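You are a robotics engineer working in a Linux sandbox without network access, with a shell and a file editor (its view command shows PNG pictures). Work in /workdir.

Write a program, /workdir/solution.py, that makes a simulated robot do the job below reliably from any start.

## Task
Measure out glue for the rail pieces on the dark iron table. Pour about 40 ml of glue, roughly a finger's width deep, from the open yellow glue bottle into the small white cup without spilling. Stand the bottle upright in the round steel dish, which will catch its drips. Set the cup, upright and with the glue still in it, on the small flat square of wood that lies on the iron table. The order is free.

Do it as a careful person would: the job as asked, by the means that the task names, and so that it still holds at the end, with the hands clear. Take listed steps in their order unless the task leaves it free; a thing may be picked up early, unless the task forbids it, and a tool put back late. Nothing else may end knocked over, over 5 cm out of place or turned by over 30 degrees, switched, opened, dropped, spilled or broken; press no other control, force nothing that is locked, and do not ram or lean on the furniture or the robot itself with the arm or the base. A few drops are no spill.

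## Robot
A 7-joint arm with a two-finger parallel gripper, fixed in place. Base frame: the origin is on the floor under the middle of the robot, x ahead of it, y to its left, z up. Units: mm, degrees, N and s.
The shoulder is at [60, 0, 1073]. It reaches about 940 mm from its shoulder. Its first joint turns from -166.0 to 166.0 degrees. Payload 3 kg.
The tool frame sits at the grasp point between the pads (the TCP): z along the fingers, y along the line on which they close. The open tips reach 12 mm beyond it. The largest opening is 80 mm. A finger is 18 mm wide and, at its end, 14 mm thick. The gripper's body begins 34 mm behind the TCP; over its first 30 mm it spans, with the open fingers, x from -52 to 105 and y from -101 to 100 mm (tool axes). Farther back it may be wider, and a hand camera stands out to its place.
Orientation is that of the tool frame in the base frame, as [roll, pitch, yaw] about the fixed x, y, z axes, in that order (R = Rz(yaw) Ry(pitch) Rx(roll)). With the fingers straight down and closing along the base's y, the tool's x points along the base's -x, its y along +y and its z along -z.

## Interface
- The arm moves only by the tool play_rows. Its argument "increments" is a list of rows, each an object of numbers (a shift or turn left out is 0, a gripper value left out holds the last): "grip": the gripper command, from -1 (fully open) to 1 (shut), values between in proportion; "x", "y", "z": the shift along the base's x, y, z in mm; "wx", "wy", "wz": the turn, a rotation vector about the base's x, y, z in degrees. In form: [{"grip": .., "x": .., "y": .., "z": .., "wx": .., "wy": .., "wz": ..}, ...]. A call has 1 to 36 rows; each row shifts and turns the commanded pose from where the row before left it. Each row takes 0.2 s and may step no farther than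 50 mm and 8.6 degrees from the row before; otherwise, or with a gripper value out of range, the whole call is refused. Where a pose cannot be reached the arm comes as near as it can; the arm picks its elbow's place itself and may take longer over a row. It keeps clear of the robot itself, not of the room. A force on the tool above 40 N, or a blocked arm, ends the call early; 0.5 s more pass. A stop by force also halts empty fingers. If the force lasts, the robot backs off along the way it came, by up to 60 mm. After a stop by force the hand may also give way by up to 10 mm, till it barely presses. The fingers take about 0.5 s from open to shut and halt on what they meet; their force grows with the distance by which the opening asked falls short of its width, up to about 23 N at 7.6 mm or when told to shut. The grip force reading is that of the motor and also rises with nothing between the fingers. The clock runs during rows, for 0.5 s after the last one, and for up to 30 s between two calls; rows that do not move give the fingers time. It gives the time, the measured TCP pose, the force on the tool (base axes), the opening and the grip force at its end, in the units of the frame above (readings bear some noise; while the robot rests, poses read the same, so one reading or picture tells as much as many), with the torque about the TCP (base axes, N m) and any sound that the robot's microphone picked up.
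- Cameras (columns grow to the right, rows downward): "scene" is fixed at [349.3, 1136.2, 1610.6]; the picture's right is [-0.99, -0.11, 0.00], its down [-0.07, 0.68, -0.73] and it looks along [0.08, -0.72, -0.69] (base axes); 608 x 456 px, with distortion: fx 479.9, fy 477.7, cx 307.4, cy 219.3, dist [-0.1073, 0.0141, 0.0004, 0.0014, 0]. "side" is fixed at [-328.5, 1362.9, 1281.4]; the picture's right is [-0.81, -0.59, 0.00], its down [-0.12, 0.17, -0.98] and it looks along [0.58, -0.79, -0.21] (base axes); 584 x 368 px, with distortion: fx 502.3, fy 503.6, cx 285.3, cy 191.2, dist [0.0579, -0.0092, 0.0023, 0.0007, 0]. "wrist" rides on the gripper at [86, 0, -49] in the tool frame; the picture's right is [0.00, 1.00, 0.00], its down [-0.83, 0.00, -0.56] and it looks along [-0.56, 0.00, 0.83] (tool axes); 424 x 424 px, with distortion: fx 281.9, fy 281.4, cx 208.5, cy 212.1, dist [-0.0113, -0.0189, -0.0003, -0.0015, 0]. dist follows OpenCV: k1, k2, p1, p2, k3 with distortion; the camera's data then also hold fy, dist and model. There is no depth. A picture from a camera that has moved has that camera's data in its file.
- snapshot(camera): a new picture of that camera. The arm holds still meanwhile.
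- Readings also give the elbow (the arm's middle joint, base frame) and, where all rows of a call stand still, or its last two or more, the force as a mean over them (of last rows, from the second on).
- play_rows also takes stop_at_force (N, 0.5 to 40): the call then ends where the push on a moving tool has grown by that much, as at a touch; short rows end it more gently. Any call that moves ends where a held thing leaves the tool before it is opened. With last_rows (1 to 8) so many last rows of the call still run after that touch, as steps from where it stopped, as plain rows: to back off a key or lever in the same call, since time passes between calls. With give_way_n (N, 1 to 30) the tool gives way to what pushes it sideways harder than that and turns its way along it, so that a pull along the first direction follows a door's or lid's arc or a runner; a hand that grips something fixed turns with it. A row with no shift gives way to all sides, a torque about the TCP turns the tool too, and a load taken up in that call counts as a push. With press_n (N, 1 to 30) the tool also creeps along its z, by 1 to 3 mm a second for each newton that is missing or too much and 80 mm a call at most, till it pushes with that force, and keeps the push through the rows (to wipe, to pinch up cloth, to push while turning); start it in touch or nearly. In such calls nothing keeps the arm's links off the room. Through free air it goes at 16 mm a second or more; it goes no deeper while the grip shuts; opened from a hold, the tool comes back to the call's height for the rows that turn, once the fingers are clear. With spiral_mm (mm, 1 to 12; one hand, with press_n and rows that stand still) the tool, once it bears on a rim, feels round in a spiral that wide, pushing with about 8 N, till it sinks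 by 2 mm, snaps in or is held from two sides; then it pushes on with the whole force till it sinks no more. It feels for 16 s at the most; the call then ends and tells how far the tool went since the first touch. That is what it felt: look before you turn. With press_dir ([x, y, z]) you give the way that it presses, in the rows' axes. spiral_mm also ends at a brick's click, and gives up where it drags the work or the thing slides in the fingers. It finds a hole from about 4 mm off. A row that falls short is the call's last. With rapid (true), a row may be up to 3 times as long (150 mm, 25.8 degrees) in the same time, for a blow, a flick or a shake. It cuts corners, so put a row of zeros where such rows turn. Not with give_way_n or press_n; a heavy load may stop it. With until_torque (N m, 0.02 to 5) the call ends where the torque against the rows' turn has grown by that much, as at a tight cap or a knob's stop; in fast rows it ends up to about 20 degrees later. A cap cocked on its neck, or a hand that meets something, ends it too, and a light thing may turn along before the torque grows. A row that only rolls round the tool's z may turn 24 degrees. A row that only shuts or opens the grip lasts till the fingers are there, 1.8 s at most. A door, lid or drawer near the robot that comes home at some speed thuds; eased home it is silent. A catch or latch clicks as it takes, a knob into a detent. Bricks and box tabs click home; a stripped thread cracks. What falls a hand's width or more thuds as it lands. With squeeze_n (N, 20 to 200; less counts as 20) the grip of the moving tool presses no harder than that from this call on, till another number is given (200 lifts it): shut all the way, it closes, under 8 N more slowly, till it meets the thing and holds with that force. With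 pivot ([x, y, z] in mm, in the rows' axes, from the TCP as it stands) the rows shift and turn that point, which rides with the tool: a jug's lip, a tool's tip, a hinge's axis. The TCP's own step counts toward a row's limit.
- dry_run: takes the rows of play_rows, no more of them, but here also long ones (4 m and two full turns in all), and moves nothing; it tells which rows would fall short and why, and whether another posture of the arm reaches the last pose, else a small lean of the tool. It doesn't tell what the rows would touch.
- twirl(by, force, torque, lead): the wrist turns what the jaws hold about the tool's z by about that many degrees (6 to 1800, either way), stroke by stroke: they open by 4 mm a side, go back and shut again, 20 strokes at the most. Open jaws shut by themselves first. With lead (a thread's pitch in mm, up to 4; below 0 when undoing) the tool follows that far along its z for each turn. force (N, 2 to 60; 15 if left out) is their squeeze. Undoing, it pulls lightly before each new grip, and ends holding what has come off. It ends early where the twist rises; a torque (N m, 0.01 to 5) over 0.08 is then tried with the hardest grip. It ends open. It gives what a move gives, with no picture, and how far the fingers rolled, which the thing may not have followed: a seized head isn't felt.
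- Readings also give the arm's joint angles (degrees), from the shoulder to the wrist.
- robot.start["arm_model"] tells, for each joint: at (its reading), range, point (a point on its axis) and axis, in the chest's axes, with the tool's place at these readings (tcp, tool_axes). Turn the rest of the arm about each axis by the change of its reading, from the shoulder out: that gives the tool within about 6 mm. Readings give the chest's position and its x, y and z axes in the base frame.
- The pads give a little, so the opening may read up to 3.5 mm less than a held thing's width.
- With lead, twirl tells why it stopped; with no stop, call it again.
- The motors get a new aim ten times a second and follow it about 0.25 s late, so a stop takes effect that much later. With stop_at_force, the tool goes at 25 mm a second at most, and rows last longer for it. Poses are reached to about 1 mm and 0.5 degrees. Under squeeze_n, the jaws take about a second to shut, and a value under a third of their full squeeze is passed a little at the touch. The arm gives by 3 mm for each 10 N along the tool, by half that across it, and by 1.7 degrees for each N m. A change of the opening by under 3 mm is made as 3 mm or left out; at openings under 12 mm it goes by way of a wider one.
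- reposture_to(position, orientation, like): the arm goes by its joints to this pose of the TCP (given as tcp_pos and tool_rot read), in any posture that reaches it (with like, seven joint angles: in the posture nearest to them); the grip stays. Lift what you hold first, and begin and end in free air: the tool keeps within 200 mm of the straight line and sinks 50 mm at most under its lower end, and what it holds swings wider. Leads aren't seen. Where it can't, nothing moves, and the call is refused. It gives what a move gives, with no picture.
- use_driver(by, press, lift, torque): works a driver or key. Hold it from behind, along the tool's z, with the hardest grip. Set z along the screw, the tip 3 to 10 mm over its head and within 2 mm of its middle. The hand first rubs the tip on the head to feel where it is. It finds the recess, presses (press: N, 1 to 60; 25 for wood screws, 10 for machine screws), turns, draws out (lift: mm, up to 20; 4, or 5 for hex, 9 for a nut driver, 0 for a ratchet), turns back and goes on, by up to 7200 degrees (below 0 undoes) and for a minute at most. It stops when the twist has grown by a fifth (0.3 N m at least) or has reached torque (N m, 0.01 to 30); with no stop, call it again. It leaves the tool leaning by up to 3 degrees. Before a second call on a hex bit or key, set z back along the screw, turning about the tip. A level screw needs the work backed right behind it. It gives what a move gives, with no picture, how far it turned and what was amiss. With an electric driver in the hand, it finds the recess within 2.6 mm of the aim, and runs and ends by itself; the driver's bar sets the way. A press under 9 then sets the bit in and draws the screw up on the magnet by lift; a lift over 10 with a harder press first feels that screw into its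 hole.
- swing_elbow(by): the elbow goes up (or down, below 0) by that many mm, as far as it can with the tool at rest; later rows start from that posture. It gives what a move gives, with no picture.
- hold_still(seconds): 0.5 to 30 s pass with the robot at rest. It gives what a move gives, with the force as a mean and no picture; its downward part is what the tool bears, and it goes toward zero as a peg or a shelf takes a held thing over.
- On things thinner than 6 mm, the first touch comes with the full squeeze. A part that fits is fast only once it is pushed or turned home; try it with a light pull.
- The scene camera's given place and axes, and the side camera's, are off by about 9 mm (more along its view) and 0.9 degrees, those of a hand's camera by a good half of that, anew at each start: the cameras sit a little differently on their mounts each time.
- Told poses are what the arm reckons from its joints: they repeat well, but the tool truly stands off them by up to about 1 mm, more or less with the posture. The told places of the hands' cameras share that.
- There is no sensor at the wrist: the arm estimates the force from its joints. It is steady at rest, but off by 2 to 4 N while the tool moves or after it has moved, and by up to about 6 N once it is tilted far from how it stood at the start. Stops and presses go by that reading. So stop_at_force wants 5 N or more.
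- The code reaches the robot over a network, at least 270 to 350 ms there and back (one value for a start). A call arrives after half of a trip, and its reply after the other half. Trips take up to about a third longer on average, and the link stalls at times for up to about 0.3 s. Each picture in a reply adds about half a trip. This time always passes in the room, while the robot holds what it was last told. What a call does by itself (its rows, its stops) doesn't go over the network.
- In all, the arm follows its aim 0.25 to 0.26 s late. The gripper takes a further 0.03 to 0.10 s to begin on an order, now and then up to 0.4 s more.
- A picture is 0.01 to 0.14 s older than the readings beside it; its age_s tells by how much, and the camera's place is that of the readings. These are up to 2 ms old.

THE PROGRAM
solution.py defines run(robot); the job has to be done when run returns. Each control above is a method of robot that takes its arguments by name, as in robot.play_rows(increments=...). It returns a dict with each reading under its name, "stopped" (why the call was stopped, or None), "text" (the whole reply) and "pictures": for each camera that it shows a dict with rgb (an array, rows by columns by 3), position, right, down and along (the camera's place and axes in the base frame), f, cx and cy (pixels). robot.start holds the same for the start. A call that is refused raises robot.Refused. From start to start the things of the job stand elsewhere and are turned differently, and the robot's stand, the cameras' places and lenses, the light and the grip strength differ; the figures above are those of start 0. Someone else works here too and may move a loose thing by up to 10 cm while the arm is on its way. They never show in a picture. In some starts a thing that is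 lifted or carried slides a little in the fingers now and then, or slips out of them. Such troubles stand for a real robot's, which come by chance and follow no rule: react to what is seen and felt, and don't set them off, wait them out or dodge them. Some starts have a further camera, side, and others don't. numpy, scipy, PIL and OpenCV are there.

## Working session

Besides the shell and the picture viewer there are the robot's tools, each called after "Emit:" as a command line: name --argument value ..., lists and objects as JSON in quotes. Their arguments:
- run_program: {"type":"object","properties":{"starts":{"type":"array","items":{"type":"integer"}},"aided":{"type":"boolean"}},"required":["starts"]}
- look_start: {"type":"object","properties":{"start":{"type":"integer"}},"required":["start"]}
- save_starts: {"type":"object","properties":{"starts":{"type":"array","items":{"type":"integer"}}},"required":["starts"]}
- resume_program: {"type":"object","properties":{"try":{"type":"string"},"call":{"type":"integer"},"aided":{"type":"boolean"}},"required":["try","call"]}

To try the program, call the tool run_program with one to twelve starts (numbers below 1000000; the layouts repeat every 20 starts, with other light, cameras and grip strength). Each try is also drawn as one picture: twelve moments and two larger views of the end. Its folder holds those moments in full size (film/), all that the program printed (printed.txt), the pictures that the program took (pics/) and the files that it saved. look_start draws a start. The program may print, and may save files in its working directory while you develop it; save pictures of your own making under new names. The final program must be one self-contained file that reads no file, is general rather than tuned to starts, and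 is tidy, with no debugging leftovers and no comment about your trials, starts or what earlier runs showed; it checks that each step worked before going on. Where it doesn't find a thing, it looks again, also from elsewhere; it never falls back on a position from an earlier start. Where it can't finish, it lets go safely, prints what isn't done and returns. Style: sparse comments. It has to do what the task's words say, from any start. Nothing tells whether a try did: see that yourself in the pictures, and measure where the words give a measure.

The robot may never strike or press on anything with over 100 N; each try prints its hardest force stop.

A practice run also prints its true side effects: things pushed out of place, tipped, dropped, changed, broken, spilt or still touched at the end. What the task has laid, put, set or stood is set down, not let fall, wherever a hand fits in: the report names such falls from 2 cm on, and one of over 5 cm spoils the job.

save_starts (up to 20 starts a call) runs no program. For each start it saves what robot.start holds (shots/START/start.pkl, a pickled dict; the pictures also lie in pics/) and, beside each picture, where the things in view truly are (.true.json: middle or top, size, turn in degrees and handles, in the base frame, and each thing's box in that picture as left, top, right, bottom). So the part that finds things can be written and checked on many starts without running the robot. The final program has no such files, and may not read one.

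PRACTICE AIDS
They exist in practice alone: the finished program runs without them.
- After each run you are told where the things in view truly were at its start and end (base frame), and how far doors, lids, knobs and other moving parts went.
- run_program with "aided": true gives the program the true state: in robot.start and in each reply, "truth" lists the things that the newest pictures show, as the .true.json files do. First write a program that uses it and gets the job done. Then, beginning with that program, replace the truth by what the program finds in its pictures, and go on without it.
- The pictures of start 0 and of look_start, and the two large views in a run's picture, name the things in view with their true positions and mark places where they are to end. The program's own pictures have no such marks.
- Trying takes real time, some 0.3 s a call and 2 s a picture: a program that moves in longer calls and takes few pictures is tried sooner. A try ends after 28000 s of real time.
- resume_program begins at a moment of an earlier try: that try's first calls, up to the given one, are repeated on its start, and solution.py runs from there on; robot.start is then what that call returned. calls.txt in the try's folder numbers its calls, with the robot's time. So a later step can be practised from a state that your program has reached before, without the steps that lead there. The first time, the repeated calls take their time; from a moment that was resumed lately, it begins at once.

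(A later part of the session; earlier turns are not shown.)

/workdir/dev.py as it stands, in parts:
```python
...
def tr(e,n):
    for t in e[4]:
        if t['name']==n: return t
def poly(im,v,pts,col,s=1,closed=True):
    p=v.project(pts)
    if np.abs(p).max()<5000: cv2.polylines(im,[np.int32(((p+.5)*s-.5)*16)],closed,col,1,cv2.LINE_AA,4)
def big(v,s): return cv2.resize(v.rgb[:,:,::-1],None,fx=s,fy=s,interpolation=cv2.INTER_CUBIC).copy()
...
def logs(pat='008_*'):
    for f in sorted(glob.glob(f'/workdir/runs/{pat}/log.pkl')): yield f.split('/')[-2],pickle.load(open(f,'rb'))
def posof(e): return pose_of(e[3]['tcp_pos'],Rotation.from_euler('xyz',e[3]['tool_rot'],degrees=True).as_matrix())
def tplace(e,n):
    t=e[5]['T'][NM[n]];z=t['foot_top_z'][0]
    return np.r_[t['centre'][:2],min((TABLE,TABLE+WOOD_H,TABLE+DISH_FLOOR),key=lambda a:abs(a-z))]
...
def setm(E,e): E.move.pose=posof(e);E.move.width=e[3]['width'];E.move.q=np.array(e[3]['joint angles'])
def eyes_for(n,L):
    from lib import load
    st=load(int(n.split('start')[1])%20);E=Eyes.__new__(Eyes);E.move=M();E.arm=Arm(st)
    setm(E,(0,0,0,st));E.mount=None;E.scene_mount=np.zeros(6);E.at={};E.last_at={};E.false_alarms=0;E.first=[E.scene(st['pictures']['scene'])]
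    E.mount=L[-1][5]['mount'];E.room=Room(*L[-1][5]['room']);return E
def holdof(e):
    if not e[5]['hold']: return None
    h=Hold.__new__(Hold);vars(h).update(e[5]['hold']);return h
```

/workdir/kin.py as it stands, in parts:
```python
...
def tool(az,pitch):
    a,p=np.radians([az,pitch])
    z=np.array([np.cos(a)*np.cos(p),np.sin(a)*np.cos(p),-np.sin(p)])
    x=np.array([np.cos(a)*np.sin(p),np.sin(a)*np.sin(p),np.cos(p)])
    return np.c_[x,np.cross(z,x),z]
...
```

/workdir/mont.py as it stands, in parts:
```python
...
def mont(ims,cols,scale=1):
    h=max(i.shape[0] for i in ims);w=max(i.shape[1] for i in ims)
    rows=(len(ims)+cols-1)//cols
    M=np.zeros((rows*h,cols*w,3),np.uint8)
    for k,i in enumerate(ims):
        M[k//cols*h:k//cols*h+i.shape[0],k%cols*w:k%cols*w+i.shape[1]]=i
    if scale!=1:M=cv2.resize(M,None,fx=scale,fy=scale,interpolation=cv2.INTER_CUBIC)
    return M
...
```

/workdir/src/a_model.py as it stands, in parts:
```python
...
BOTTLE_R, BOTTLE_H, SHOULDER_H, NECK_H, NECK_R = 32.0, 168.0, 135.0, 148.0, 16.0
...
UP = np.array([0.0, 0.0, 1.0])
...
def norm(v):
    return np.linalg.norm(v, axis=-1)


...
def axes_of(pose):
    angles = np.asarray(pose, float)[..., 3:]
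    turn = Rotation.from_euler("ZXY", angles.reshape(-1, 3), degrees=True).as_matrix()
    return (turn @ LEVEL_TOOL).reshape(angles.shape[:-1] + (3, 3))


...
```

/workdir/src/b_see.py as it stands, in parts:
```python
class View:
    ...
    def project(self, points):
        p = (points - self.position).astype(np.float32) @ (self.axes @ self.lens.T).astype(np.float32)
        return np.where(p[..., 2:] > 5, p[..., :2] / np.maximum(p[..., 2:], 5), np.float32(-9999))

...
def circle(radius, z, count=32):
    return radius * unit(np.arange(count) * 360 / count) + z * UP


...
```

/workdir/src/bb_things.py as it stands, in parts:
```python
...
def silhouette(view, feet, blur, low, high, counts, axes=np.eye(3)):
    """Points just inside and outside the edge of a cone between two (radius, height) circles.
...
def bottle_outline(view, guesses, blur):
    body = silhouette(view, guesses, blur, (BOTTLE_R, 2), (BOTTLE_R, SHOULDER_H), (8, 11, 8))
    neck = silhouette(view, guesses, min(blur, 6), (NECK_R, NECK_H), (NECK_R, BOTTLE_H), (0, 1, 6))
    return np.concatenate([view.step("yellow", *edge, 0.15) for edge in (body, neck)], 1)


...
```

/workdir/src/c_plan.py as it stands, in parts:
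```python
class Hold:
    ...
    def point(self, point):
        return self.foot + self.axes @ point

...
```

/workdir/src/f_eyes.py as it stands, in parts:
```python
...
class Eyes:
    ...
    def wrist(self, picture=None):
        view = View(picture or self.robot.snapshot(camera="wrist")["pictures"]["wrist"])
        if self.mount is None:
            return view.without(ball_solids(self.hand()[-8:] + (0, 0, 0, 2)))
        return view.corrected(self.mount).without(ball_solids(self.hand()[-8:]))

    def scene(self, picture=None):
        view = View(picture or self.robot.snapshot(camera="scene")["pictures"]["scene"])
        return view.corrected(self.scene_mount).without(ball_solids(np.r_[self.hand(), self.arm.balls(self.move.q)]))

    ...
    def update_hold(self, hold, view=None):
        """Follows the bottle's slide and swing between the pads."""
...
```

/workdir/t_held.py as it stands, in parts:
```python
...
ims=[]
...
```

```bash
cd /workdir; cat src/g_job.py
```

```text
class Job:
    SAFE_HEIGHT = 1210.0
    STATIONS = ((270, 200, 135), (300, 150, 195), (300, 20, 250), (150, 300, 180), (420, 120, 150),
                (420, -100, 220), (300, 450, 130), (150, 0, 240))

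    def __init__(self, robot):
        self.move, self.arm = Mover(robot), Arm(robot.start)
        self.eyes = Eyes(robot, self.move, self.arm)
        self.planner = self.held = self.hold = self.heading = self.lips = None
        self.vacated, self.crowded = [], False
        self.tilt, self.dry_tilt, self.poured, self.pours = 0.0, DRY_TILT, 0.0, 0

    def obstacles(self, *left_out):
        return self.eyes.cylinders(self.held, *left_out)

    def ways_up(self):
        above = raised(self.move.pose, max(0, self.SAFE_HEIGHT - self.move.pose[2]))
        return np.array([above, backed(above, 60)])

    def reach(self, ways, cost, opening, target=None, wanted=25):
        """Takes the empty hand to the start of the best of these approaches and returns that approach."""
        cost = cost + self.planner.hand_cost(ways, hand_balls(opening), self.obstacles(target), wanted)
        ranked = np.argsort(cost)[:np.isfinite(cost).sum()]
        for first in range(0, min(len(ranked), 160), 40):
            some = ranked[first:first + 40]
            way = self.reach_any(ways[some], cost[some], opening)
            if way is not None:
                return way
        raise Blocked(f"there is no clear way to the {target or 'next viewpoint'}")

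    def reach_any(self, ways, cost, opening):
        move, planner, things = self.move, self.planner, self.obstacles()
        wide = max(opening, move.width)
        direct, corners, q = planner.routes(move.pose, move.q, ways[:, 0], wide, things)
        direct += cost + planner.arm_cost(q, ways, things)[0]
        if direct.min() > cost.min() + 1:
            tops = raised(ways[:, 0], np.maximum(0, self.SAFE_HEIGHT - ways[:, 0, 2]))
            rising, ways_up, q = planner.routes(move.pose, move.q, self.ways_up(), wide, things)
            other, postures = planner.repostures(q[rising.argmin()], tops, ways, wide, things)
            other += cost + rising.min() + 0.7
            if other.min() < direct.min():
                move.go(ways_up[rising.argmin()], opening=opening)
                move.reposture(tops[other.argmin()], postures[other.argmin()])
                move.go(ways[other.argmin(), 0])
                return ways[other.argmin()]
        if not np.isfinite(direct.min()):
            return None
        move.go(corners[direct.argmin()], opening=opening)
        return ways[direct.argmin()]

    def visit(self, poses, cost=0.0):
        """Goes to the best of these poses in free air, if any can be reached."""
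        try:
            self.reach(poses[:, None], cost, FULL_OPENING, wanted=60)
        except Blocked:
            return False
        return True

    def view_table(self, stations):
        """Wrist pictures of the table, each station being a point on it and a heading, in its frame."""
        room, views = self.planner.room, []
        for x, y, heading in stations:
            poses = camera_poses(room.to_base([x, y, TABLE]), (450, 390), room.yaw + heading + np.array([0, -25, 25]),
                                 (68, 80))
            if self.visit(poses, np.abs(poses[:, 3] - poses[0, 3]) / 80 + norm(poses - poses[0]) / 500):
                views.append(self.eyes.wrist())
        return views

    def survey(self):
        move, eyes, views = self.move, self.eyes, []
        ahead = bearing(eyes.scene_middle() - self.arm.shoulder)
        side = np.sign(wrap(bearing(move.pose - np.r_[self.arm.shoulder, 0, 0, 0]) - ahead)) or 1
        for turn in side * np.array([22, -22, -60, 60]):
            move.go([*(self.arm.shoulder + 400 * unit(ahead + turn))[:2], 1290, 180 + ahead + 0.3 * turn, 0, 92])
            views.append(eyes.wrist())
            if len(views) > 1 and eyes.find_room(views):
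                break
        else:
            raise Trouble("the iron table was not found")
        self.planner = Planner(self.arm, eyes.room)
        eyes.study(views + self.view_table(self.STATIONS[:3]))
        self.planner = Planner(self.arm, eyes.room)
        self.locate(self.STATIONS[::-1])
        eyes.align_scene()

    def locate(self, stations=STATIONS):
        """Looks from further places for whatever is missing."""
        if not self.eyes.missing():
            return
        self.visit(self.ways_up())
        views = []
        for station in stations:
            views += self.view_table([station])
            if len(views) > 1:
                self.eyes.seek(views[-3:])
            if not self.eyes.missing():
                return
        raise Trouble("could not find the " + " or the ".join(self.eyes.missing()))

    def settled(self, name):
        """Looks again and tells whether that thing, and all else, still stands where it was."""
        shifts = self.eyes.review(name, self.held, self.hold)
        if self.eyes.missing():
            raise Trouble("lost sight of the " + " and the ".join(self.eyes.missing()))
        return shifts[name] < 6 and max(shifts.values()) < 15

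    def close_in(self, name, way, wary):
        """Follows an approach, looking at each step, and grips. Backs out unless the thing is in the fingers."""
        move, eyes = self.move, self.eyes
        for pose in way[1:]:
            move.go(pose, 18)
            if wary and not eyes.confirms(name):
                break
        else:
            move.set_opening(0)
            if THINGS[name].gripped(move.width) and (not wary or eyes.confirms(name)):
                return True
            move.set_opening(THINGS[name].opening)
        move.go(way[0], 18)
        return False

    def take(self, name):
        move, at, failures = self.move, self.eyes.at, 0
        for _ in range(6):
            place = at[name]
            if name == "cup":
                way = self.reach(*cup_grips(place), CUP_OPENING, name)
            else:
                way = self.reach(*bottle_grips(place, bearing(place - self.arm.shoulder)), FULL_OPENING, name, 16)
            if self.settled(name):
                way[:, :3] += at[name] - place
                if self.close_in(name, way, failures < 2):
                    break
                failures += self.settled(name)
        else:
            self.eyes.lose(name)
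            raise Trouble(f"could not grip the {name}")
        self.held, self.hold = name, Hold(move.pose, at[name], THINGS[name].balls)
        if at[name][2] < TABLE + 5:
            self.vacated.insert(0, at[name])
        move.go(self.planner.lift_off(move.pose, move.width, self.obstacles(), self.hold), 12)
        self.check_hold()

    def check_hold(self):
        if not THINGS[self.held].gripped(self.move.width):
            raise Trouble(f"the {self.held} left the fingers")
        if self.held == "bottle":
            self.eyes.update_hold(self.hold)

    def carry(self, corners):
        self.move.go(corners[:2], 18, 5)
        self.move.go(corners[[1, 1, 2, 3, 4]], 25, 5.5)
        self.check_hold()

    def hover(self, place, support=None):
        """Brings the held thing over a place, in a way that leaves room to set it down and withdraw."""
        move, planner, hold = self.move, self.planner, self.hold
        below = self.eyes.cylinders(*set(THINGS) - {support})
        for step in (12.0, 3.0):
            headings = move.pose[3] + np.arange(-180, 180, step)
            downs = hold.pose_for(place, headings)
            overs = raised(downs, 50)
            paths = np.concatenate([approaches(overs, downs), between([downs, *self.withdrawal(downs)], (1, 3))], 1)
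            cost, corners, q = planner.routes(move.pose, move.q, overs, move.width, self.obstacles(support), hold, below)
            cost += planner.hand_cost(paths, hand_balls(THINGS[self.held].opening), self.obstacles(), 16)
            cost += planner.hand_cost(paths[:, :6], hold.balls, self.obstacles(support), 3, table=False)
            cost += planner.arm_cost(q, paths, self.obstacles())[0]
            if np.isfinite(cost.min()):
                self.carry(corners[cost.argmin()])
                return headings[cost.argmin()]
        raise Blocked(f"there is no clear way for the {self.held} to the {support or 'table'}")

    def withdrawal(self, poses):
        if self.held == "cup":
            return [(poses + out_of_cup(poses)) / 2, out_of_cup(poses)]
        return [backed(poses, 16), backed(poses, 28, 85)]

    def lower(self, height):
        """Goes down by touch to a little under this height of the TCP. Tells whether it met something."""
        move = self.move
        for force in (6, 9, 13):
            drops = np.arange(2, max(move.aim[2] - height + 8, 3), 2)
            touched = not move.play([raised(move.aim, -drop) for drop in drops], stop_at_force=force)
            if not THINGS[self.held].gripped(move.width):
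                raise Trouble(f"the {self.held} left the fingers")
            if not touched or move.pose[2] < height + 4:
                break
        return touched

    def set_down(self, place, heading, support=None):
        """Lowers the held thing and lets go if it stands as it should. Tells whether it did."""
        move, down = self.move, self.hold.pose_for(place, heading)
        for height in (50, 32):
            move.go(raised(down, height), 18, 4)
            if support and not self.settled(support):
                return False
        stands = self.lower(down[2]) and move.pose[2] < down[2] + 17
        moved = support and self.eyes.review(support, self.held, self.hold).get(support, np.inf) > 9
        if stands and not moved:
            self.eyes.at[self.held] = place
            self.let_go()
            return True
        move.go(raised(down, 50), 18)
        if not moved or self.eyes.missing():
            self.eyes.lose(support)
            raise Trouble(f"the {self.held} did not come to stand where it should")
        return False

    def let_go(self):
        self.move.set_opening(THINGS[self.held].opening)
        corners, self.held, self.hold = self.withdrawal(self.move.aim), None, None
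        self.move.go(corners, 18)

    def put(self, name):
        support = THINGS[name].support
        if self.held != name:
            self.take(name)
        for _ in range(4):
            seat = self.eyes.seat(support)
            if self.set_down(seat, self.hover(seat, support), support):
                self.settled(name)
                return
        raise Trouble(f"the {support} does not stay in one place")

    def go_to_pour(self):
        move, planner, things, cup = self.move, self.planner, self.obstacles(), self.eyes.at["cup"]
        for step in (12.0, 4.0):
            headings = np.arange(0, 360, step)
            lips = pour_lips(planner.room, self.hold, cup, headings, things)
            arcs, fall = self.hold.pose_for(lips, headings[:, None], TILTS, LIP), lips[:, -5, 2] - cup[2] - CUP_H
            cost, corners, q = planner.routes(move.pose, move.q, arcs[:, 0], move.width, things, self.hold)
            cost += planner.arm_cost(q, arcs, things)[0] + np.where(fall < 130, fall / 25, np.inf)
            if np.isfinite(cost.min()):
                self.heading, self.lips = headings[cost.argmin()], lips[cost.argmin()]
                return self.carry(corners[cost.argmin()])
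        raise Blocked("there is no room to pour")

    def tipped(self, tilts):
        lips = np.stack([np.interp(tilts, TILTS, column) for column in self.lips.T], -1)
        return self.hold.pose_for(lips, self.heading, tilts, LIP)

    def tip_to(self, tilt, rate=4.0):
        """Tips the bottle with its lip over the cup, by about rate degrees a row."""
        offset = self.move.aim - self.tipped(self.tilt)
        offset[3] = wrap(offset[3])
        count = int(max(abs(tilt - self.tilt) / rate, norm(offset) / 6) + 1)
        poses = self.tipped(np.linspace(self.tilt, tilt, count + 1)) + offset * np.linspace(1, 0, count + 1)[:, None]
        done = self.move.play(poses[1:])
        self.tilt = self.move.aim[5] - self.hold.pitch
        if not done:
            raise Trouble(f"tipping was stopped: {self.move.reply['stopped']}")

    def gauge(self):
        """Measures the glue in the cup and keeps the bottle's lip aimed at the cup."""
        cup = self.eyes.at["cup"]
        volume = self.eyes.gauge(self.hold)
        self.lips = self.lips + self.eyes.at["cup"] - cup
        self.tilt = self.move.aim[5] - self.hold.pitch
        return volume

    def pour(self):
        if self.held != "bottle":
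            self.take("bottle")
        for _ in range(4):
            self.go_to_pour()
            if self.settled("cup"):
                break
        else:
            raise Trouble("the cup does not stay in one place")
        self.tip_to(DRY_TILT)
        while self.short_of_glue(4):
            self.gauge()
            self.tip_to(self.dry_tilt, 3)
            self.trickle()
            self.pours += 1
            self.dry_tilt = self.tilt - 7
            self.tip_to(self.tilt - 10)
            self.move.wait(3)
            self.poured = self.eyes.steady_gauge(self.hold) or self.poured
        self.tip_to(0)

    def trickle(self):
        """Tips the bottle further, slowly, until enough glue is on its way."""
        before, log, blind, limit = self.poured, [], 0, TILTS[-1]
        for _ in range(90):
            volume = self.gauge()
            if volume is None or log and volume < log[-1][1] - 10:
                blind += self.tilt > DRY_TILT + 10
                if blind > 2:
                    self.eyes.lose("cup")
                    raise Trouble("cannot see into the cup")
                if not blind:
                    self.tip_to(self.tilt + 1.5)
                continue
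            blind, self.poured = 0, volume
            log.append((self.move.time, volume))
            flow = max(0.0, np.polyfit(*np.array(log[-4:]).T, 1)[0]) if len(log) > 2 else 0.0
            if volume > before + 6:
                limit = min(limit, self.tilt + POUR_SPAN)
            if volume + AFTER_FLOW * flow >= WANTED_ML or self.tilt > limit - 0.1 and flow < 0.2:
                return
            self.tip_to(min(self.tilt + (1.5 if volume < 1 else 0.7 * (flow < 1.6)), limit))

    def short_of_glue(self, by=6):
        return self.poured < WANTED_ML - by and self.pours < 4

    def inspect(self, name, distance, turns=np.arange(-90, 91, 30)):
        """Looks at a thing from close by."""
        middle = self.eyes.at[name] + THINGS[name].height / 2 * UP
        self.visit(camera_poses(middle, (distance, distance + 60), self.move.pose[3] + turns, (36, 60)))
        self.settled(name)

    def undone(self):
        eyes = self.eyes
        checks = (("the cup is not on the wood", self.held != "cup" and eyes.stands_on("cup", "wood")),
                  (f"the cup holds {self.poured:.0f} ml of glue", -6 <= self.poured - WANTED_ML <= 10),
                  ("the bottle is not in the dish", self.held != "bottle" and eyes.stands_on("bottle", "dish")))
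        return [text for text, done in checks if not done]

    def next_step(self):
        bottle_away = self.held != "bottle" and self.eyes.stands_on("bottle", "dish")
        if self.held == "cup" or not self.eyes.stands_on("cup", "wood"):
            bottle_first = self.held == "bottle" or self.crowded and not self.held and not bottle_away
            return lambda: self.put("bottle" if bottle_first else "cup")
        if self.short_of_glue():
            return self.pour
        return None if bottle_away else lambda: self.put("bottle")

    def check_result(self):
        """Tells whether a last look from close by leaves nothing to do."""
        self.inspect("bottle", 300)
        for turns in (np.arange(-90, 91, 30), np.array([-90, -60, 60, 90])):
            self.inspect("cup", 210, turns)
            volume = self.eyes.steady_gauge()
            if volume is not None and volume > self.poured - 10:
                break
        if volume is not None:
            self.poured = volume
        return self.next_step() is None

    def recover(self, keep_holding):
        """Rights the bottle and, unless the next step can go on with what is held, frees the hand."""
        if not self.held:
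            if self.move.reply["stopped"]:
                self.move.go(backed(self.move.pose, 15, 10), 12)
        elif not THINGS[self.held].gripped(self.move.width):
            self.tilt = 0.0
            self.eyes.lose(self.held)
            self.let_go()
        else:
            if self.tilt > 1:
                self.tip_to(0)
            if not keep_holding:
                self.put_aside()

    def put_aside(self):
        """Stands the bottle in the dish, or else sets the held thing on a spot that is known to be free."""
        spots = [(place, None) for place in self.vacated]
        if self.held == "bottle" and "dish" in self.eyes.at:
            spots.insert(0, (self.eyes.seat("dish"), "dish"))
        for place, support in spots:
            with contextlib.suppress(Blocked):
                if self.set_down(place, self.hover(place, support), support):
                    return
        raise Blocked(f"there is nowhere to put the {self.held}")

    def work(self):
        self.survey()
        for _ in range(14):
            self.locate()
            try:
                step = self.next_step()
                if step:
                    step()
                elif self.check_result():
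                    return
            except Trouble as trouble:
                print(f"Trying again: {trouble}.")
                self.crowded |= isinstance(trouble, Blocked)
                self.recover(not isinstance(trouble, Blocked) and not self.eyes.missing())
        raise Trouble("too many things went wrong")

    def leave(self):
        """Ends with the hand empty and clear of everything."""
        with contextlib.suppress(Trouble):
            if self.held:
                self.recover(False)
        with contextlib.suppress(Trouble):
            if self.held:
                self.lower(self.hold.pose_for(TABLE * UP, 0)[2])
                self.eyes.lose(self.held)
                self.let_go()
        with contextlib.suppress(Trouble):
            if self.planner:
                self.visit(self.ways_up())


def run(robot):
    job = Job(robot)
    try:
        job.work()
    except Trouble as trouble:
        print(f"Giving up: {trouble}.")
        job.leave()
    undone = job.undone()
    print("Not done: " + "; ".join(undone) + "." if undone else f"Done, with about {job.poured:.0f} ml in the cup.")
```

```bash
cd /workdir; cat z_log.py dev.py so.py t_rev.py t_seek.py ft.sh
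```

```text
import pickle, contextlib, traceback
NM={'bottle':'glue bottle','cup':'glue cup','dish':'steel parts dish','wood':'rail offcut'}
class Spy:
    """logs every call"""
    def __init__(s,robot):
        s.r=robot;s.start=robot.start;s.Refused=robot.Refused;s.log=[];s.T={};s.job=None;s.last=robot.start;s.upd(robot.start)
    def upd(s,r):
        for t in r.get('truth',[]):
            n=t['name'];held=s.job and s.job.held and NM[s.job.held]
            if n in s.T and n!=held and n!=getattr(s,'was',None) and norm(np.array(t['centre'])-s.T[n]['centre'])>3: print('   MOVED',n,s.T[n]['centre'],t['centre'],t['tilt'],s.last['time_s'])
            s.T[n]=t
        s.was=s.job and s.job.held and NM[s.job.held]
    def __getattr__(s,n):
        def f(**k):
            r=getattr(s.r,n)(**k)
            if n=='snapshot':
                s.upd(r);j=s.job;c=k['camera']
                tag='/'.join([f.name for f in traceback.extract_stack() if f.name in TAGS][-3:])
                s.log.append((tag,c,r['pictures'][c],{k:v for k,v in s.last.items() if k not in('pictures','truth','arm_model')},r.get('truth',[]),
                    dict(at=dict(j.eyes.at),held=j.held,hold=j.hold and dict(vars(j.hold)),mount=j.eyes.mount,room=j.eyes.room and (j.eyes.room.origin,j.eyes.room.yaw),T=dict(s.T),tilt=j.tilt,sm=j.eyes.scene_mount)))
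            else:
                s.last=r
                if r['stopped']: print('   stop',r['time_s'],r['stopped'][:60],r['tcp_pos'],r['width'],r['contact_force'])
            return r
        return f
TAGS='close_in set_down survey locate take put pour trickle inspect check_result carry settled check_hold gauge recover put_aside'.split()
def traced(job):
    def tp(n):
        t=job.move.robot.T.get(NM.get(n))
        return t and np.r_[t['centre'][:2],t['foot_top_z'][0]]
    def errs(): return ' '.join(n[0]+(str((p-tp(n)).round()) if tp(n) is not None else str(p.round())) for n,p in job.eyes.at.items() if n!=job.held and n!='jar')
    for n in ('take','pour','put','hover','set_down','inspect','put_aside','trickle','leave'):
        def w(f,n=n):
            def g(*a): print(job.move.time,n,*[x for x in a if isinstance(x,str)],job.move.pose.round(),job.move.width,job.move.reply['grasp_force']);return f(*a)
            return g
        setattr(job,n,w(getattr(job,n)))
    E=job.eyes
    def after(n,show):
        f=getattr(E,n)
        def g(*a): r=f(*a);show(r,*a);return r
        setattr(E,n,g)
    after('seek',lambda r,v:print('   seek',len(v),errs(),'jar' in E.at))
    after('review',lambda r,*a:print('   rev',{k[0]:round(float(v)) for k,v in r.items() if v>.5},errs()))
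    after('gauge',lambda r,*a:print(f'   {job.move.time} {job.tilt:.1f} {-1 if r is None else r:.1f}'))
    after('confirms',lambda r,*a:print(f'   {job.move.time} {job.move.pose[2]-860:.1f} {E.score*100:.1f}','' if r else 'NO'))
    old={}
    def hs(r,h,*a):
        if old.get('f') is not h.foot: print('   hold',h.foot,round(h.pitch,1))
        old['f']=h.foot
    after('update_hold',hs)
_run,_Job=run,Job
def run(robot):
    global Job
    np.set_printoptions(precision=1,suppress=True,linewidth=150);spy=Spy(robot)
    def Job(r):
        j=spy.job=_Job(r);traced(j);return j
    with open('out.txt','w') as f,contextlib.redirect_stdout(f):
        try: _run(spy)
        except Exception as x: print(traceback.format_exc());print('CRASH',repr(x)[:100])
    print(*[l[:100] for l in open('out.txt') if l.startswith(('Try','Giv','Done','Not','CRASH'))][-4:],sep='',end='');pickle.dump(spy.log[:160],open('log.pkl','wb'))
import pickle,glob,json,sys,os
for f in sorted(glob.glob('/workdir/src/[a-y]*_*.py')):
    exec(compile(open(f).read(),f,'exec'))
from lib import mont
np.set_printoptions(precision=1,suppress=True,linewidth=160)
B,C,D,Wd='glue bottle','glue cup','steel parts dish','rail offcut'
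def tr(e,n):
    for t in e[4]:
        if t['name']==n: return t
def poly(im,v,pts,col,s=1,closed=True):
    p=v.project(pts)
    if np.abs(p).max()<5000: cv2.polylines(im,[np.int32(((p+.5)*s-.5)*16)],closed,col,1,cv2.LINE_AA,4)
def big(v,s): return cv2.resize(v.rgb[:,:,::-1],None,fx=s,fy=s,interpolation=cv2.INTER_CUBIC).copy()
NM={'bottle':B,'cup':C,'dish':D,'wood':Wd}
def logs(pat='008_*'):
    for f in sorted(glob.glob(f'/workdir/runs/{pat}/log.pkl')): yield f.split('/')[-2],pickle.load(open(f,'rb'))
def posof(e): return pose_of(e[3]['tcp_pos'],Rotation.from_euler('xyz',e[3]['tool_rot'],degrees=True).as_matrix())
def tplace(e,n):
    t=e[5]['T'][NM[n]];z=t['foot_top_z'][0]
    return np.r_[t['centre'][:2],min((TABLE,TABLE+WOOD_H,TABLE+DISH_FLOOR),key=lambda a:abs(a-z))]
def thold(e):
    t=tr(e,B);p=posof(e);ax=Rotation.from_euler('ZY',[p[3],t['tilt'] if p[5]>35 else 0],degrees=True).as_matrix()
    return np.array(t['centre'])-84*ax[:,2],ax
def survs(f='surv.pkl'):
    for n,d in pickle.load(open(f,'rb')).items():
        V=[]
        for a in d['V']: v=View.__new__(View);vars(v).update(a);V.append(v)
        yield n,V,Room(*d['room']),d['T']
class M: pass
def setm(E,e): E.move.pose=posof(e);E.move.width=e[3]['width'];E.move.q=np.array(e[3]['joint angles'])
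def eyes_for(n,L):
    from lib import load
    st=load(int(n.split('start')[1])%20);E=Eyes.__new__(Eyes);E.move=M();E.arm=Arm(st)
    setm(E,(0,0,0,st));E.mount=None;E.scene_mount=np.zeros(6);E.at={};E.last_at={};E.false_alarms=0;E.first=[E.scene(st['pictures']['scene'])]
    E.mount=L[-1][5]['mount'];E.room=Room(*L[-1][5]['room']);return E
def holdof(e):
    if not e[5]['hold']: return None
    h=Hold.__new__(Hold);vars(h).update(e[5]['hold']);return h
import sys,re
out=[];run=[]
for l in open(sys.argv[1]+'/out.txt').read().split('\n')[:int(sys.argv[2]) if len(sys.argv)>2 else None]:
    m=re.match(r'   ([\d.]+) ([\d.-]+) ([\d.-]+) ?(\w*)$',l)
    if m: run.append(f'{float(m[2]):.0f}:{float(m[3]):.0f}{m[4][:1]}');continue
    if run: out.append('   '+' '.join(run));run=[]
    out.append(re.sub(r' +',' ',l)[:170])
print('\n'.join(out+[' '.join(run)]))
from dev import *
near=grid(np.arange(-120,121,10),np.arange(-120,121,10),[0]);near=near[norm(near)<121]
R={k:[] for k in NEEDED}
for n,L in logs(sys.argv[1]):
    E=eyes_for(n,L);S=[e for e in L if e[0]=='survey'][-1]
    E.at={k:tplace(S,k) for k in NM};E.align_scene();cnt=0
    for i,e in enumerate(L[:-1]):
        if e[1]!='scene':continue
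        cnt+=1
        if cnt>8:break
        w=L[i+1];setm(E,w);held=w[5]['held'];cover=E.in_hand(held,holdof(w))
        V=[E.wrist(w[2]).without(cover),E.scene(e[2]).without(cover)]
        E.at={k:tplace(w,k) for k in NM};E.at['jar']=E.room.to_base([460,319,TABLE])
        for k in NEEDED:
            if k==held:continue
            U=E.uncovered(k,V,held);tp=E.at[k];g0=turned(k,tp[None]);st=(1,1,0,1.5*(k=='wood'))
            f=sum(np.isfinite(THINGS[k].outline(v,g0,3)).mean() for v in U)
            g,sc=search(THINGS[k].outline,U,g0,st,(4,2),0.15)
            P=tp*(1,1,0)+TABLE*UP+near;G=E.guesses(k,P,held)
            g1,s1=search(THINGS[k].outline,U,G,st,(8,4,2),0.45)
            G=G[norm(G[:,:2]-tp[:2])>40];g2,s2=search(THINGS[k].outline,U,G,st,(8,4,2),0.45)
            if norm(g2[:2]-tp[:2])<15:s2=0
            R[k].append((n[9:],i,round(f,1),round(sc,2),round(norm(g[:3]-tp)),round(s1,2),round(norm(g1[:3]-tp)),round(s2,2),E.room.to_table(g2[:3])[:2].round()))
for k,r in R.items():
    print(k,'near',np.percentile([x[3] for x in r if x[2]>.3],[0,10,50])*100,'err',np.percentile([x[4] for x in r if x[2]>.3],[50,90,100]),'far',np.percentile([x[5] for x in r if x[2]>.6],[0,10,50])*100,'false',np.percentile([x[7] for x in r],[50,90,100])*100)
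    for x in r:
        if x[6]>8 and x[5]>.4 or x[4]>8 and x[2]>.3 or x[7]>.55: print('   ',*x)
from dev import *
import time
class M: pass
def setm(E,e): E.move.pose=posof(e);E.move.width=e[3]['width'];E.move.q=np.array(e[3]['joint angles'])
if __name__=='__main__':
  for n,V,R,T in survs():
    E=Eyes.__new__(Eyes);E.room=R;E.at={};T['jar']=R.to_base([460,319,TABLE]);V=[v.without(R.overhead_bars()) for v in V]
    places=R.to_base(grid(np.arange(10,560,10),np.arange(-400,690,10),[TABLE]));o=[];t=time.time()
    for k in THINGS:
        tp=T[k]
        if len(sys.argv)>1 and k not in sys.argv[1:]: E.at[k]=tp;continue
        g,sc=E.search(k,V,E.guesses(k,places));g2,s2=E.search(k,V,E.guesses(k,places[norm(places-tp)>45]))
        if norm(g2[:2]-tp[:2])<15:s2=0
        E.at[k]=g[:3];o.append(f'{k} {g[:2]-tp[:2]} {sc:.2f}/{s2:.2f}'+(str(R.to_table(g2[:3])[:2].round()) if len(sys.argv)>1 else ''))
    print(n[4:],len(V),*o,f'{time.time()-t:.0f}s')
export OMP_NUM_THREADS=1 OPENBLAS_NUM_THREADS=1
(timeout 560 python3 fake.py "range($1,$2,2)" > f1.txt 2>&1 & timeout 560 python3 fake.py "range($1+1,$2,2)" > f2.txt 2>&1; wait)
cat f1.txt f2.txt | tr -d '\n' | sed 's/cpu=[0-9]*;/&\n/g' | cut -c1-${3:-230}
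```

```bash
cd /workdir; python so.py runs/010_start16 | cut -c1-200; python - <<'E'
from dev import *
for n,L in logs('010_start16'):
    for i,e in enumerate(L):
        if 'trickle' not in e[0]: print(i,e[0],e[1],e[3]['time_s'],end=' | ')
E
```

```text
 seek 5 b[1. 0. 0.] c[0. 1. 0.] d[ 1. -0. 0.] w[-1. 2. 0.] True
24.1 put cup [ 288. 570. 1224. -66. -0. 68.] 79.9 0.0
24.1 take cup [ 288. 570. 1224. -66. -0. 68.] 79.9 0.0
 rev {} b[1. 0. 0.] c[0. 1. 0.] d[ 1. -0. 0.] w[-1. 2. 0.]
   98:100 84:98 70:98 56:93 42:79 43:89
45.3 hover wood [180. 643. 917. -64. 8. 85.] 4.6 40.3
49.6 set_down wood [ 56. 526. 973. -64. 8. 85.] 4.6 40.2
 rev {} b[1. 0. 0.] d[ 1. -0. 0.] w[-1. 2. 0.]
 rev {} b[1. 0. 0.] d[ 1. -0. 0.] w[-1. 2. 0.]
 stop 58.6 stopped in row 19: the force on the tool changed by as much [55.8, 526.9, 923.3] 4.6 [-1.2, -0.4, -0.3]
 rev {} b[1. 0. 0.] d[ 1. -0. 0.] w[-1. 2. 0.]
 rev {'c': 2} b[1. 0. 0.] c[-0. 1. 0.] d[ 1. -0. 0.] w[-1. 2. 0.]
63.3 pour [ 48. 527. 994. -64. 9. 85.] 39.6 0.0
63.3 take bottle [ 48. 527. 994. -64. 9. 85.] 39.6 0.0
 rev {'b': 1} b[2. 1. 0.] c[-0. 1. 0.] d[ 1. -0. 0.] w[-1. 2. 0.]
   151:79 142:79 132:82 122:81 112:59 112:63
 hold [-118.8 0.6 45.2] 19.6
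 rev {} c[-0. 1. 0.] d[ 1. -0. 0.] w[-1. 2. 0.]
   50:0
105.2 trickle [ 130. 571. 1050. -144. -0. 69.] 61.7 39.4
   50:0 52:0 53:0 54:0 56:0
 hold [-122.2 -0.8 35.7] 16.0
   58:0
 hold [-120.3 -0.4 47. ] 20.0
   62:0 60:0
 hold [-117.9 -0.2 55.7] 23.2
   62:0 60:0 61:0 63:0 64:0 66:0
 hold [-117. -0.4 53.1] 23.1
   67:0 69:0 70:0 72:0 74:0 75:5 76:12 76:16 76:19 76:24 76:24 76:28 77:32 77:35 77:40
 hold [-121.2 -0.2 41.7] 18.8
   67:43 67:40
 hold [-115.8 -0.4 53.7] 23.6
   67:42
166.7 put bottle [ 164. 598. 1083. -144. -0. 24.] 61.7 39.2
166.7 hover dish [ 164. 598. 1083. -144. -0. 24.] 61.7 39.2
170.6 set_down dish [ -6. 697. 1052. 180. -0. 23.] 61.7 40.2
 rev {} c[0. 0. 0.] d[ 1. -0. 0.] w[-1. 2. 0.]
 rev {} c[0. 0. 0.] d[ 1. -0. 0.] w[-1. 2. 0.]
 stop 180.0 stopped in row 18: the force on the tool changed by as much [-6.4, 696.7, 1004.5] 61.4 [-0.8, 1.5, 0.9]
 rev {} c[0. 0. 0.] d[1. 1. 0.] w[-1. 2. 0.]
 rev {} c[0. 0. 0.] d[1. 1. 0.] w[-1. 2. 0.]
Trying again: lost sight of the bottle.
 seek 2 c[0. 0. 0.] d[1. 1. 0.] w[-1. 2. 0.] True
 seek 3 c[0. 0. 0.] d[1. 1. 0.] w[-1. 2. 0.] b[-72. 194. -14.] True
197.7 put bottle [ 296. 569. 1224. -65. -0. 68.] 79.9 0.0
197.7 take bottle [ 296. 569. 1224. -65. -0. 68.] 79.9 0.0
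 stop 204.8 stopped in row 28: the force on the tool passed its limit at [-61.8, 800.4, 1040.5] 79.9 [-1.7, 1.0, 0.1]
Trying again: a move was stopped: stopped in row 28: the force on the tool passed its limit at 53 N (the readings are from after the stop); the commanded pose is now the 
206.4 put bottle [ -67. 787. 1058. 70. -4. 18.] 79.9 0.0
206.4 take bottle [ -67. 787. 1058. 70. -4. 18.] 79.9 0.0
 MOVED glue bottle [7.0, 697.0, 958.0] [13.0, 693.0, 958.0] 0 208.6
 rev {} c[0. 0. 0.] d[ 1. -0. 0.] w[-1. 2. 0.]
Trying again: lost sight of the bottle.
 seek 2 c[0. 0. 0.] d[ 1. -0. 0.] w[-1. 2. 0.] b[-1. 2. 0.] True
223.2 inspect bottle [ 137. 597. 1208. -120. 0. 80.] 79.9 0.1
 rev {'b': 3} c[0. 0. 0.] d[ 1. -0. 0.] w[-1. 2. 0.] b[-4. 2. 0.]
227.8 inspect cup [ 126. 694. 1142. 180. 0. 36.] 79.9 0.0
 rev {'c': 1} c[0. 1. 0.] d[ 1. -0. 0.] w[-1. 2. 0.] b[-4. 2. 0.]
   0:42 0:44 0:43
Done, with about 43 ml in the cup.


0 survey wrist 2.9 | 1 survey wrist 7.2 | 2 survey wrist 17.0 | 3 survey wrist 20.6 | 4 survey wrist 24.1 | 5 survey scene 24.1 | 6 put/take/settled wrist 31.7 | 7 put/take/settled scene 31.7 | 8 put/take/close_in wrist 34.2 | 9 put/take/close_in wrist 36.1 | 10 put/take/close_in wrist 37.9 | 11 put/take/close_in wrist 39.8 | 12 put/take/close_in wrist 41.8 | 13 put/take/close_in wrist 43.4 | 14 put/set_down/settled wrist 50.6 | 15 put/set_down/settled scene 50.6 | 16 put/set_down/settled wrist 53.0 | 17 put/set_down/settled scene 53.0 | 18 put/set_down wrist 58.6 | 19 put/set_down scene 58.6 | 20 put/settled wrist 63.3 | 21 put/settled scene 63.3 | 22 pour/take/settled wrist 74.6 | 23 pour/take/settled scene 74.6 | 24 pour/take/close_in wrist 77.0 | 25 pour/take/close_in wrist 78.8 | 26 pour/take/close_in wrist 80.7 | 27 pour/take/close_in wrist 82.5 | 28 pour/take/close_in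 wrist 84.4 | 29 pour/take/close_in wrist 86.5 | 30 pour/take/check_hold wrist 88.9 | 31 pour/carry/check_hold wrist 98.3 | 32 pour/settled wrist 98.3 | 33 pour/settled scene 98.3 | 34 pour/gauge/gauge wrist 103.5 | 64 pour/gauge wrist 160.4 | 65 pour/gauge wrist 160.4 | 66 pour/gauge wrist 160.4 | 67 put/carry/check_hold wrist 170.6 | 68 put/set_down/settled wrist 172.3 | 69 put/set_down/settled scene 172.3 | 70 put/set_down/settled wrist 174.7 | 71 put/set_down/settled scene 174.7 | 72 put/set_down wrist 180.0 | 73 put/set_down scene 180.0 | 74 put/settled wrist 185.1 | 75 put/settled scene 185.1 | 76 locate wrist 190.4 | 77 locate wrist 194.1 | 78 locate wrist 197.7 | 79 put/take/settled wrist 208.6 | 80 put/take/settled scene 208.6 | 81 locate wrist 219.5 | 82 locate wrist 223.2 | 83 check_result/inspect/settled wrist 227.8 | 84 check_result/inspect/settled scene 227.8 | 85 check_result/inspect/settled wrist 231.1 | 86 check_result/inspect/settled scene 231.1 | 87 check_result/gauge wrist 231.1 | 88 check_result/gauge wrist 231.1 | 89 check_result/gauge wrist 231.1 | 
```

```bash
cd /workdir; cat > t_th.py <<'E'
from dev import *
for n,L in logs(sys.argv[1]):
    print(n);last=None
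    for i,e in enumerate(L):
        if e[5]['held']!='bottle' or e[1]!='wrist':continue
        t=tr(e,B)
        if not t: continue
        p=posof(e);tool=axes_of(p);c=(np.array(t['centre'])-p[:3])@tool;h=holdof(e)
        o=(c.round(),round(p[5]-t['tilt']*(1 if p[5]>35 else 0)),t['tilt'])
        est=h.point(84*UP)
        if last is None or norm(c-last)>2: print('  ',i,e[0][-20:],'true c',c,'pitch',round(p[5],1),'tilt',t['tilt'],'est c',est,'hp',round(h.pitch,1));last=c
E
python t_th.py '010_*'; python t_th.py '009_*'
```

```text
010_start10
   35 pour/take/check_hold true c [-14.7   0.6   6. ] pitch 14.1 tilt 0 est c [-14.3   0.2   6.3] hp 14.0
010_start13
   30 pour/take/check_hold true c [-16.    0.2   5.2] pitch 13.8 tilt 0 est c [-15.4   0.3   7.1] hp 13.7
010_start15
   30 pour/take/check_hold true c [-14.1   0.1   5.8] pitch 14.0 tilt 0 est c [-14.2  -0.2   6.3] hp 13.9
   91 pour/take/check_hold true c [-16.2   0.1   7.2] pitch 14.3 tilt 0 est c [-16.1  -0.3   7.6] hp 14.1
010_start16
   30 pour/take/check_hold true c [-42.   -0.3   9.2] pitch 13.7 tilt 0 est c [-26.4  -0.7  10.5] hp 13.9
   50 trickle/gauge/gauge true c [-41.2   0.1  11. ] pitch 91.9 tilt 76 est c [-39.7  -0.2  20.1] hp 23.1
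   72 put/set_down true c [-42.7   0.2  13.4] pitch 23.1 tilt 6 est c [-38.8  -0.2  20. ] hp 23.6
010_start17
   35 pour/take/check_hold true c [-25.6  -0.1   9.8] pitch 13.6 tilt 0 est c [-25.6  -0.6  11. ] hp 13.9
   43 trickle/gauge/gauge true c [-24.8  -0.4  12.5] pitch 67.4 tilt 49 est c [-27.1   1.6   9.2] hp 12.9
010_start18
   30 pour/take/check_hold true c [-23.9  -0.2   9.7] pitch 14.3 tilt 0 est c [-24.2  -0.   10.2] hp 14.1
009_start10
009_start11
   14 pour/take/check_hold true c [-14.3  -0.5   6.1] pitch 14.0 tilt 1 est c [-14.7  -0.2   7.3] hp 14.0
009_start13
   18 pour/take/check_hold true c [-15.7  -0.6   5.6] pitch 13.8 tilt 0 est c [-15.5  -0.3   7.7] hp 13.9
   19 our/carry/check_hold true c [-21.9  -0.2   7. ] pitch 13.6 tilt 2 est c [-15.7  -0.3   4.6] hp 13.7
   67 pour/take/check_hold true c [-15.2  -0.1   4.5] pitch 14.0 tilt 1 est c [-15.1   0.1   6.7] hp 13.9
   68 our/carry/check_hold true c [-22.3   0.3   6.7] pitch 13.8 tilt 2 est c [-15.1   0.1   6.7] hp 13.9
   76 put/carry/check_hold true c [-33.    0.    8.1] pitch 13.3 tilt 2 est c [-21.   -0.1   6.3] hp 12.9
   90 pour/take/check_hold true c [-14.9  -0.2   5.7] pitch 13.6 tilt 0 est c [-14.5  -0.3   7.6] hp 13.8
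   96 pour/gauge true c [-20.2   0.3   7.6] pitch 66.2 tilt 52 est c [-14.   -0.3   6.3] hp 15.3
   113 pour/take/check_hold true c [-15.5  -0.2   5.6] pitch 13.5 tilt 0 est c [-15.3  -0.3   7.6] hp 13.8
   118 trickle/gauge/gauge true c [-19.6   0.2   7. ] pitch 69.1 tilt 55 est c [-14.8   0.1   7. ] hp 15.3
009_start5
   14 pour/take/check_hold true c [-19.1   1.4   9.6] pitch 14.1 tilt 0 est c [-19.6   0.1   8.2] hp 14.0
   15 our/carry/check_hold true c [-18.7  -0.9  11. ] pitch 14.1 tilt 0 est c [-19.6   0.1   8.2] hp 14.0
   44 trickle/gauge/gauge true c [-19.6  -1.3   9.3] pitch 94.5 tilt 81 est c [-19.6   0.1   8.2] hp 14.0
   52 put/carry/check_hold true c [-19.7  -0.2  11. ] pitch 13.9 tilt 0 est c [-19.6   0.1   8.2] hp 14.0
009_start8
   14 pour/take/check_hold true c [-14.8  -0.6   6.3] pitch 14.2 tilt 0 est c [-14.   -1.    7.3] hp 14.1
009_start9
   14 pour/take/check_hold true c [-19.3   0.1   8.5] pitch 14.0 tilt 1 est c [-14.4   0.5   6.9] hp 13.9
   15 our/carry/check_hold true c [-26.4   0.4  10.2] pitch 15.6 tilt 2 est c [-20.5   0.5  13. ] hp 15.4
   52 put/carry/check_hold true c [-34.3   0.7  11.4] pitch 15.1 tilt 2 est c [-27.9   0.2  13.7] hp 15.2
   66 pour/take/check_hold true c [-15.6  -0.    5.8] pitch 14.0 tilt 0 est c [-14.6  -0.2   7.8] hp 13.9
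```

```bash
cd /workdir; cat t_held.py | head -40; cat > t_h2.py <<'E'
from dev import *
run,ids=sys.argv[1].split(':');ims=[]
for n,L in logs(run):
    E=eyes_for(n,L)
    for i in map(int,ids.split(',')):
        e=L[i];setm(E,e);v=E.wrist(e[2]);im=big(v,2);p=posof(e);tool=axes_of(p);h=holdof(e)
        E.update_hold(h,v)
        foot=p[:3]+tool@h.foot;ax=tool@h.axes
        for r,z in((NECK_R,BOTTLE_H),(BOTTLE_R,SHOULDER_H)): poly(im,v,foot+circle(r,z)@ax.T,(0,0,255),2)
        ims.append(im[200:848,100:748])
cv2.imwrite('v/a.png',np.hstack(ims))
E
python t_h2.py 010_start16:30,50,67
```

```text
from dev import *
import time
ims=[]
for n,L in logs(sys.argv[1]):
    G=[e for e in L if e[5]['held']=='bottle' and e[1]=='wrist' and tr(e,B)]
    G=G[:4]+G[4::5];o=[]
    for e in G:
        p=posof(e);R=axes_of(p);v=View(e[2]).corrected(e[5]['mount']);v.position=(v.position-p[:3])@R;v.axes=R.T@v.axes
        H=Hold([0,0,0,0,0,14.],np.zeros(3),BOTTLE_BALLS) if 0 else Hold(np.array([0,0,0,0,0,14.]),np.array([3,0,-100.]),BOTTLE_BALLS)
        f,ax=thold(e);tm=(f+168*ax[:,2]-p[:3])@R;tp=p[5]-(tr(e,B)['tilt'] if p[5]>35 else 0)-14
        t=time.time();g,sc=fit_held(v,H)
        if norm(g[:3]-tm)>4.5 and len(ims)<8:
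            im=big(v,1.1);ax=swing_matrix(g[3])@H.axes;ft=g[:3]-168*ax[:,2]
            for r,h,col in ((16,168,(255,0,0)),(32,135,(0,0,255))):
                for q in v.project(ft+circle(r,h,40)@ax.T): cv2.circle(im,np.int32(q*1.1+.5),1,col,-1)
            g2,s2=climb(held_outline(H),[v],np.r_[tm,tp],(.7,.5,.7,2),(2.5,1.3))
            cv2.putText(im,f'{sc:.2f} true {s2:.2f} {g2[:3]-tm}',(5,20),0,.6,(0,255,0),2);ims.append(im)
        o.append((*(g[:3]-tm),g[3]-tp,tp,sc))
    o=np.array(o)
    if len(o): print(n,len(o),'mean',o.mean(0)[:4],'max',np.abs(o).max(0)[:5],'sc',o[:,5].min().round(2),round(time.time()-t,2))
if ims: cv2.imwrite('v/a.png',mont(ims,4,1))
```

View /workdir/v/a.png

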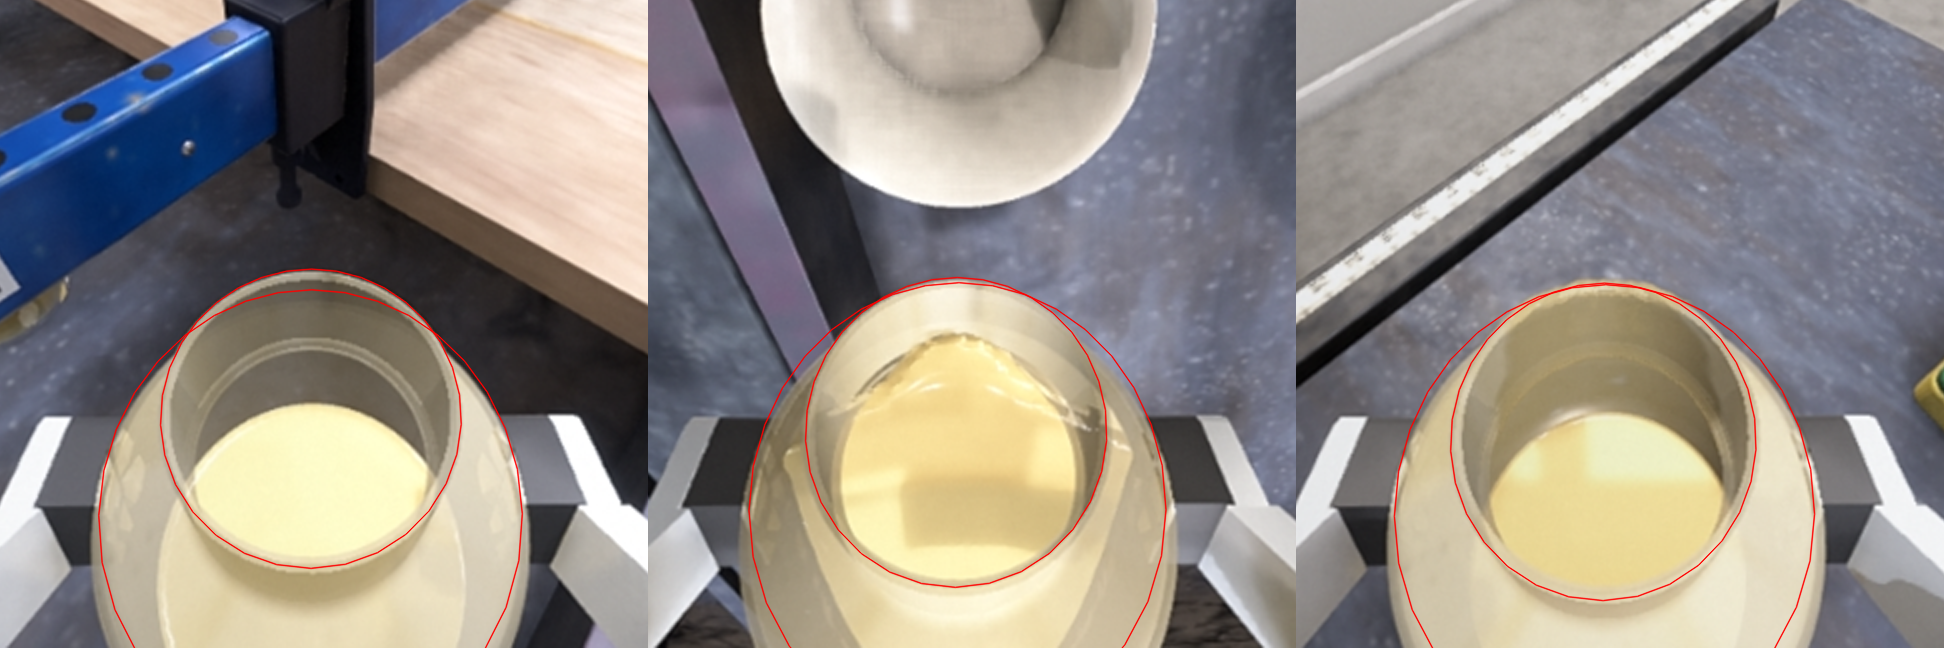

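```bash
cd /workdir; cat > t_b.py <<'E'
from dev import *
run,ids=sys.argv[1].split(':');ims=[]
for n,L in logs(run):
    E=eyes_for(n,L)
    for i in map(int,ids.split(',')):
        e=L[i];setm(E,e);E.scene_mount=e[5]['sm'];v=E.wrist(e[2]) if e[1]=='wrist' else E.scene(e[2]);t=tplace(e,'bottle');g=np.r_[t,0][None]
        s=1.2 if e[1]=='wrist' else 4
        im=big(v,s);ev=bottle_outline(v,g,3)[0]
        body = silhouette(v, g, 0, (BOTTLE_R, 2), (BOTTLE_R, SHOULDER_H), (8, 11, 8))[0][0]
        neck = silhouette(v, g, 0, (NECK_R, NECK_H), (NECK_R, BOTTLE_H), (0, 1, 6))[0][0]
        for q,x in zip(v.project(np.r_[body,neck]),ev):
            if np.isfinite(q).all() and np.isfinite(x): cv2.circle(im,np.int32((q+.5)*s),3,(0,255,0) if x>.5 else (0,255,255) if x>0 else (0,0,255),-1)
        if e[1]=='scene':
            c=np.int32(v.project(t[None]+80*UP)[0]*s);im=cv2.copyMakeBorder(im,300,300,300,300,0)[c[1]+46:c[1]+555,c[0]+46:c[0]+555]
        print(i,np.nanmean(ev).round(2),np.isfinite(ev).mean().round(2))
        ims.append(cv2.resize(im,(509,509)))
cv2.imwrite('v/a.png',mont(ims,3,1))
E
python t_b.py 010_start16:74,75,76,77,78,83
```

```text
74 0.39 0.35
75 0.4 1.0
76 0.3 1.0
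77 0.57 1.0
78 0.57 0.17
83 0.43 1.0
```

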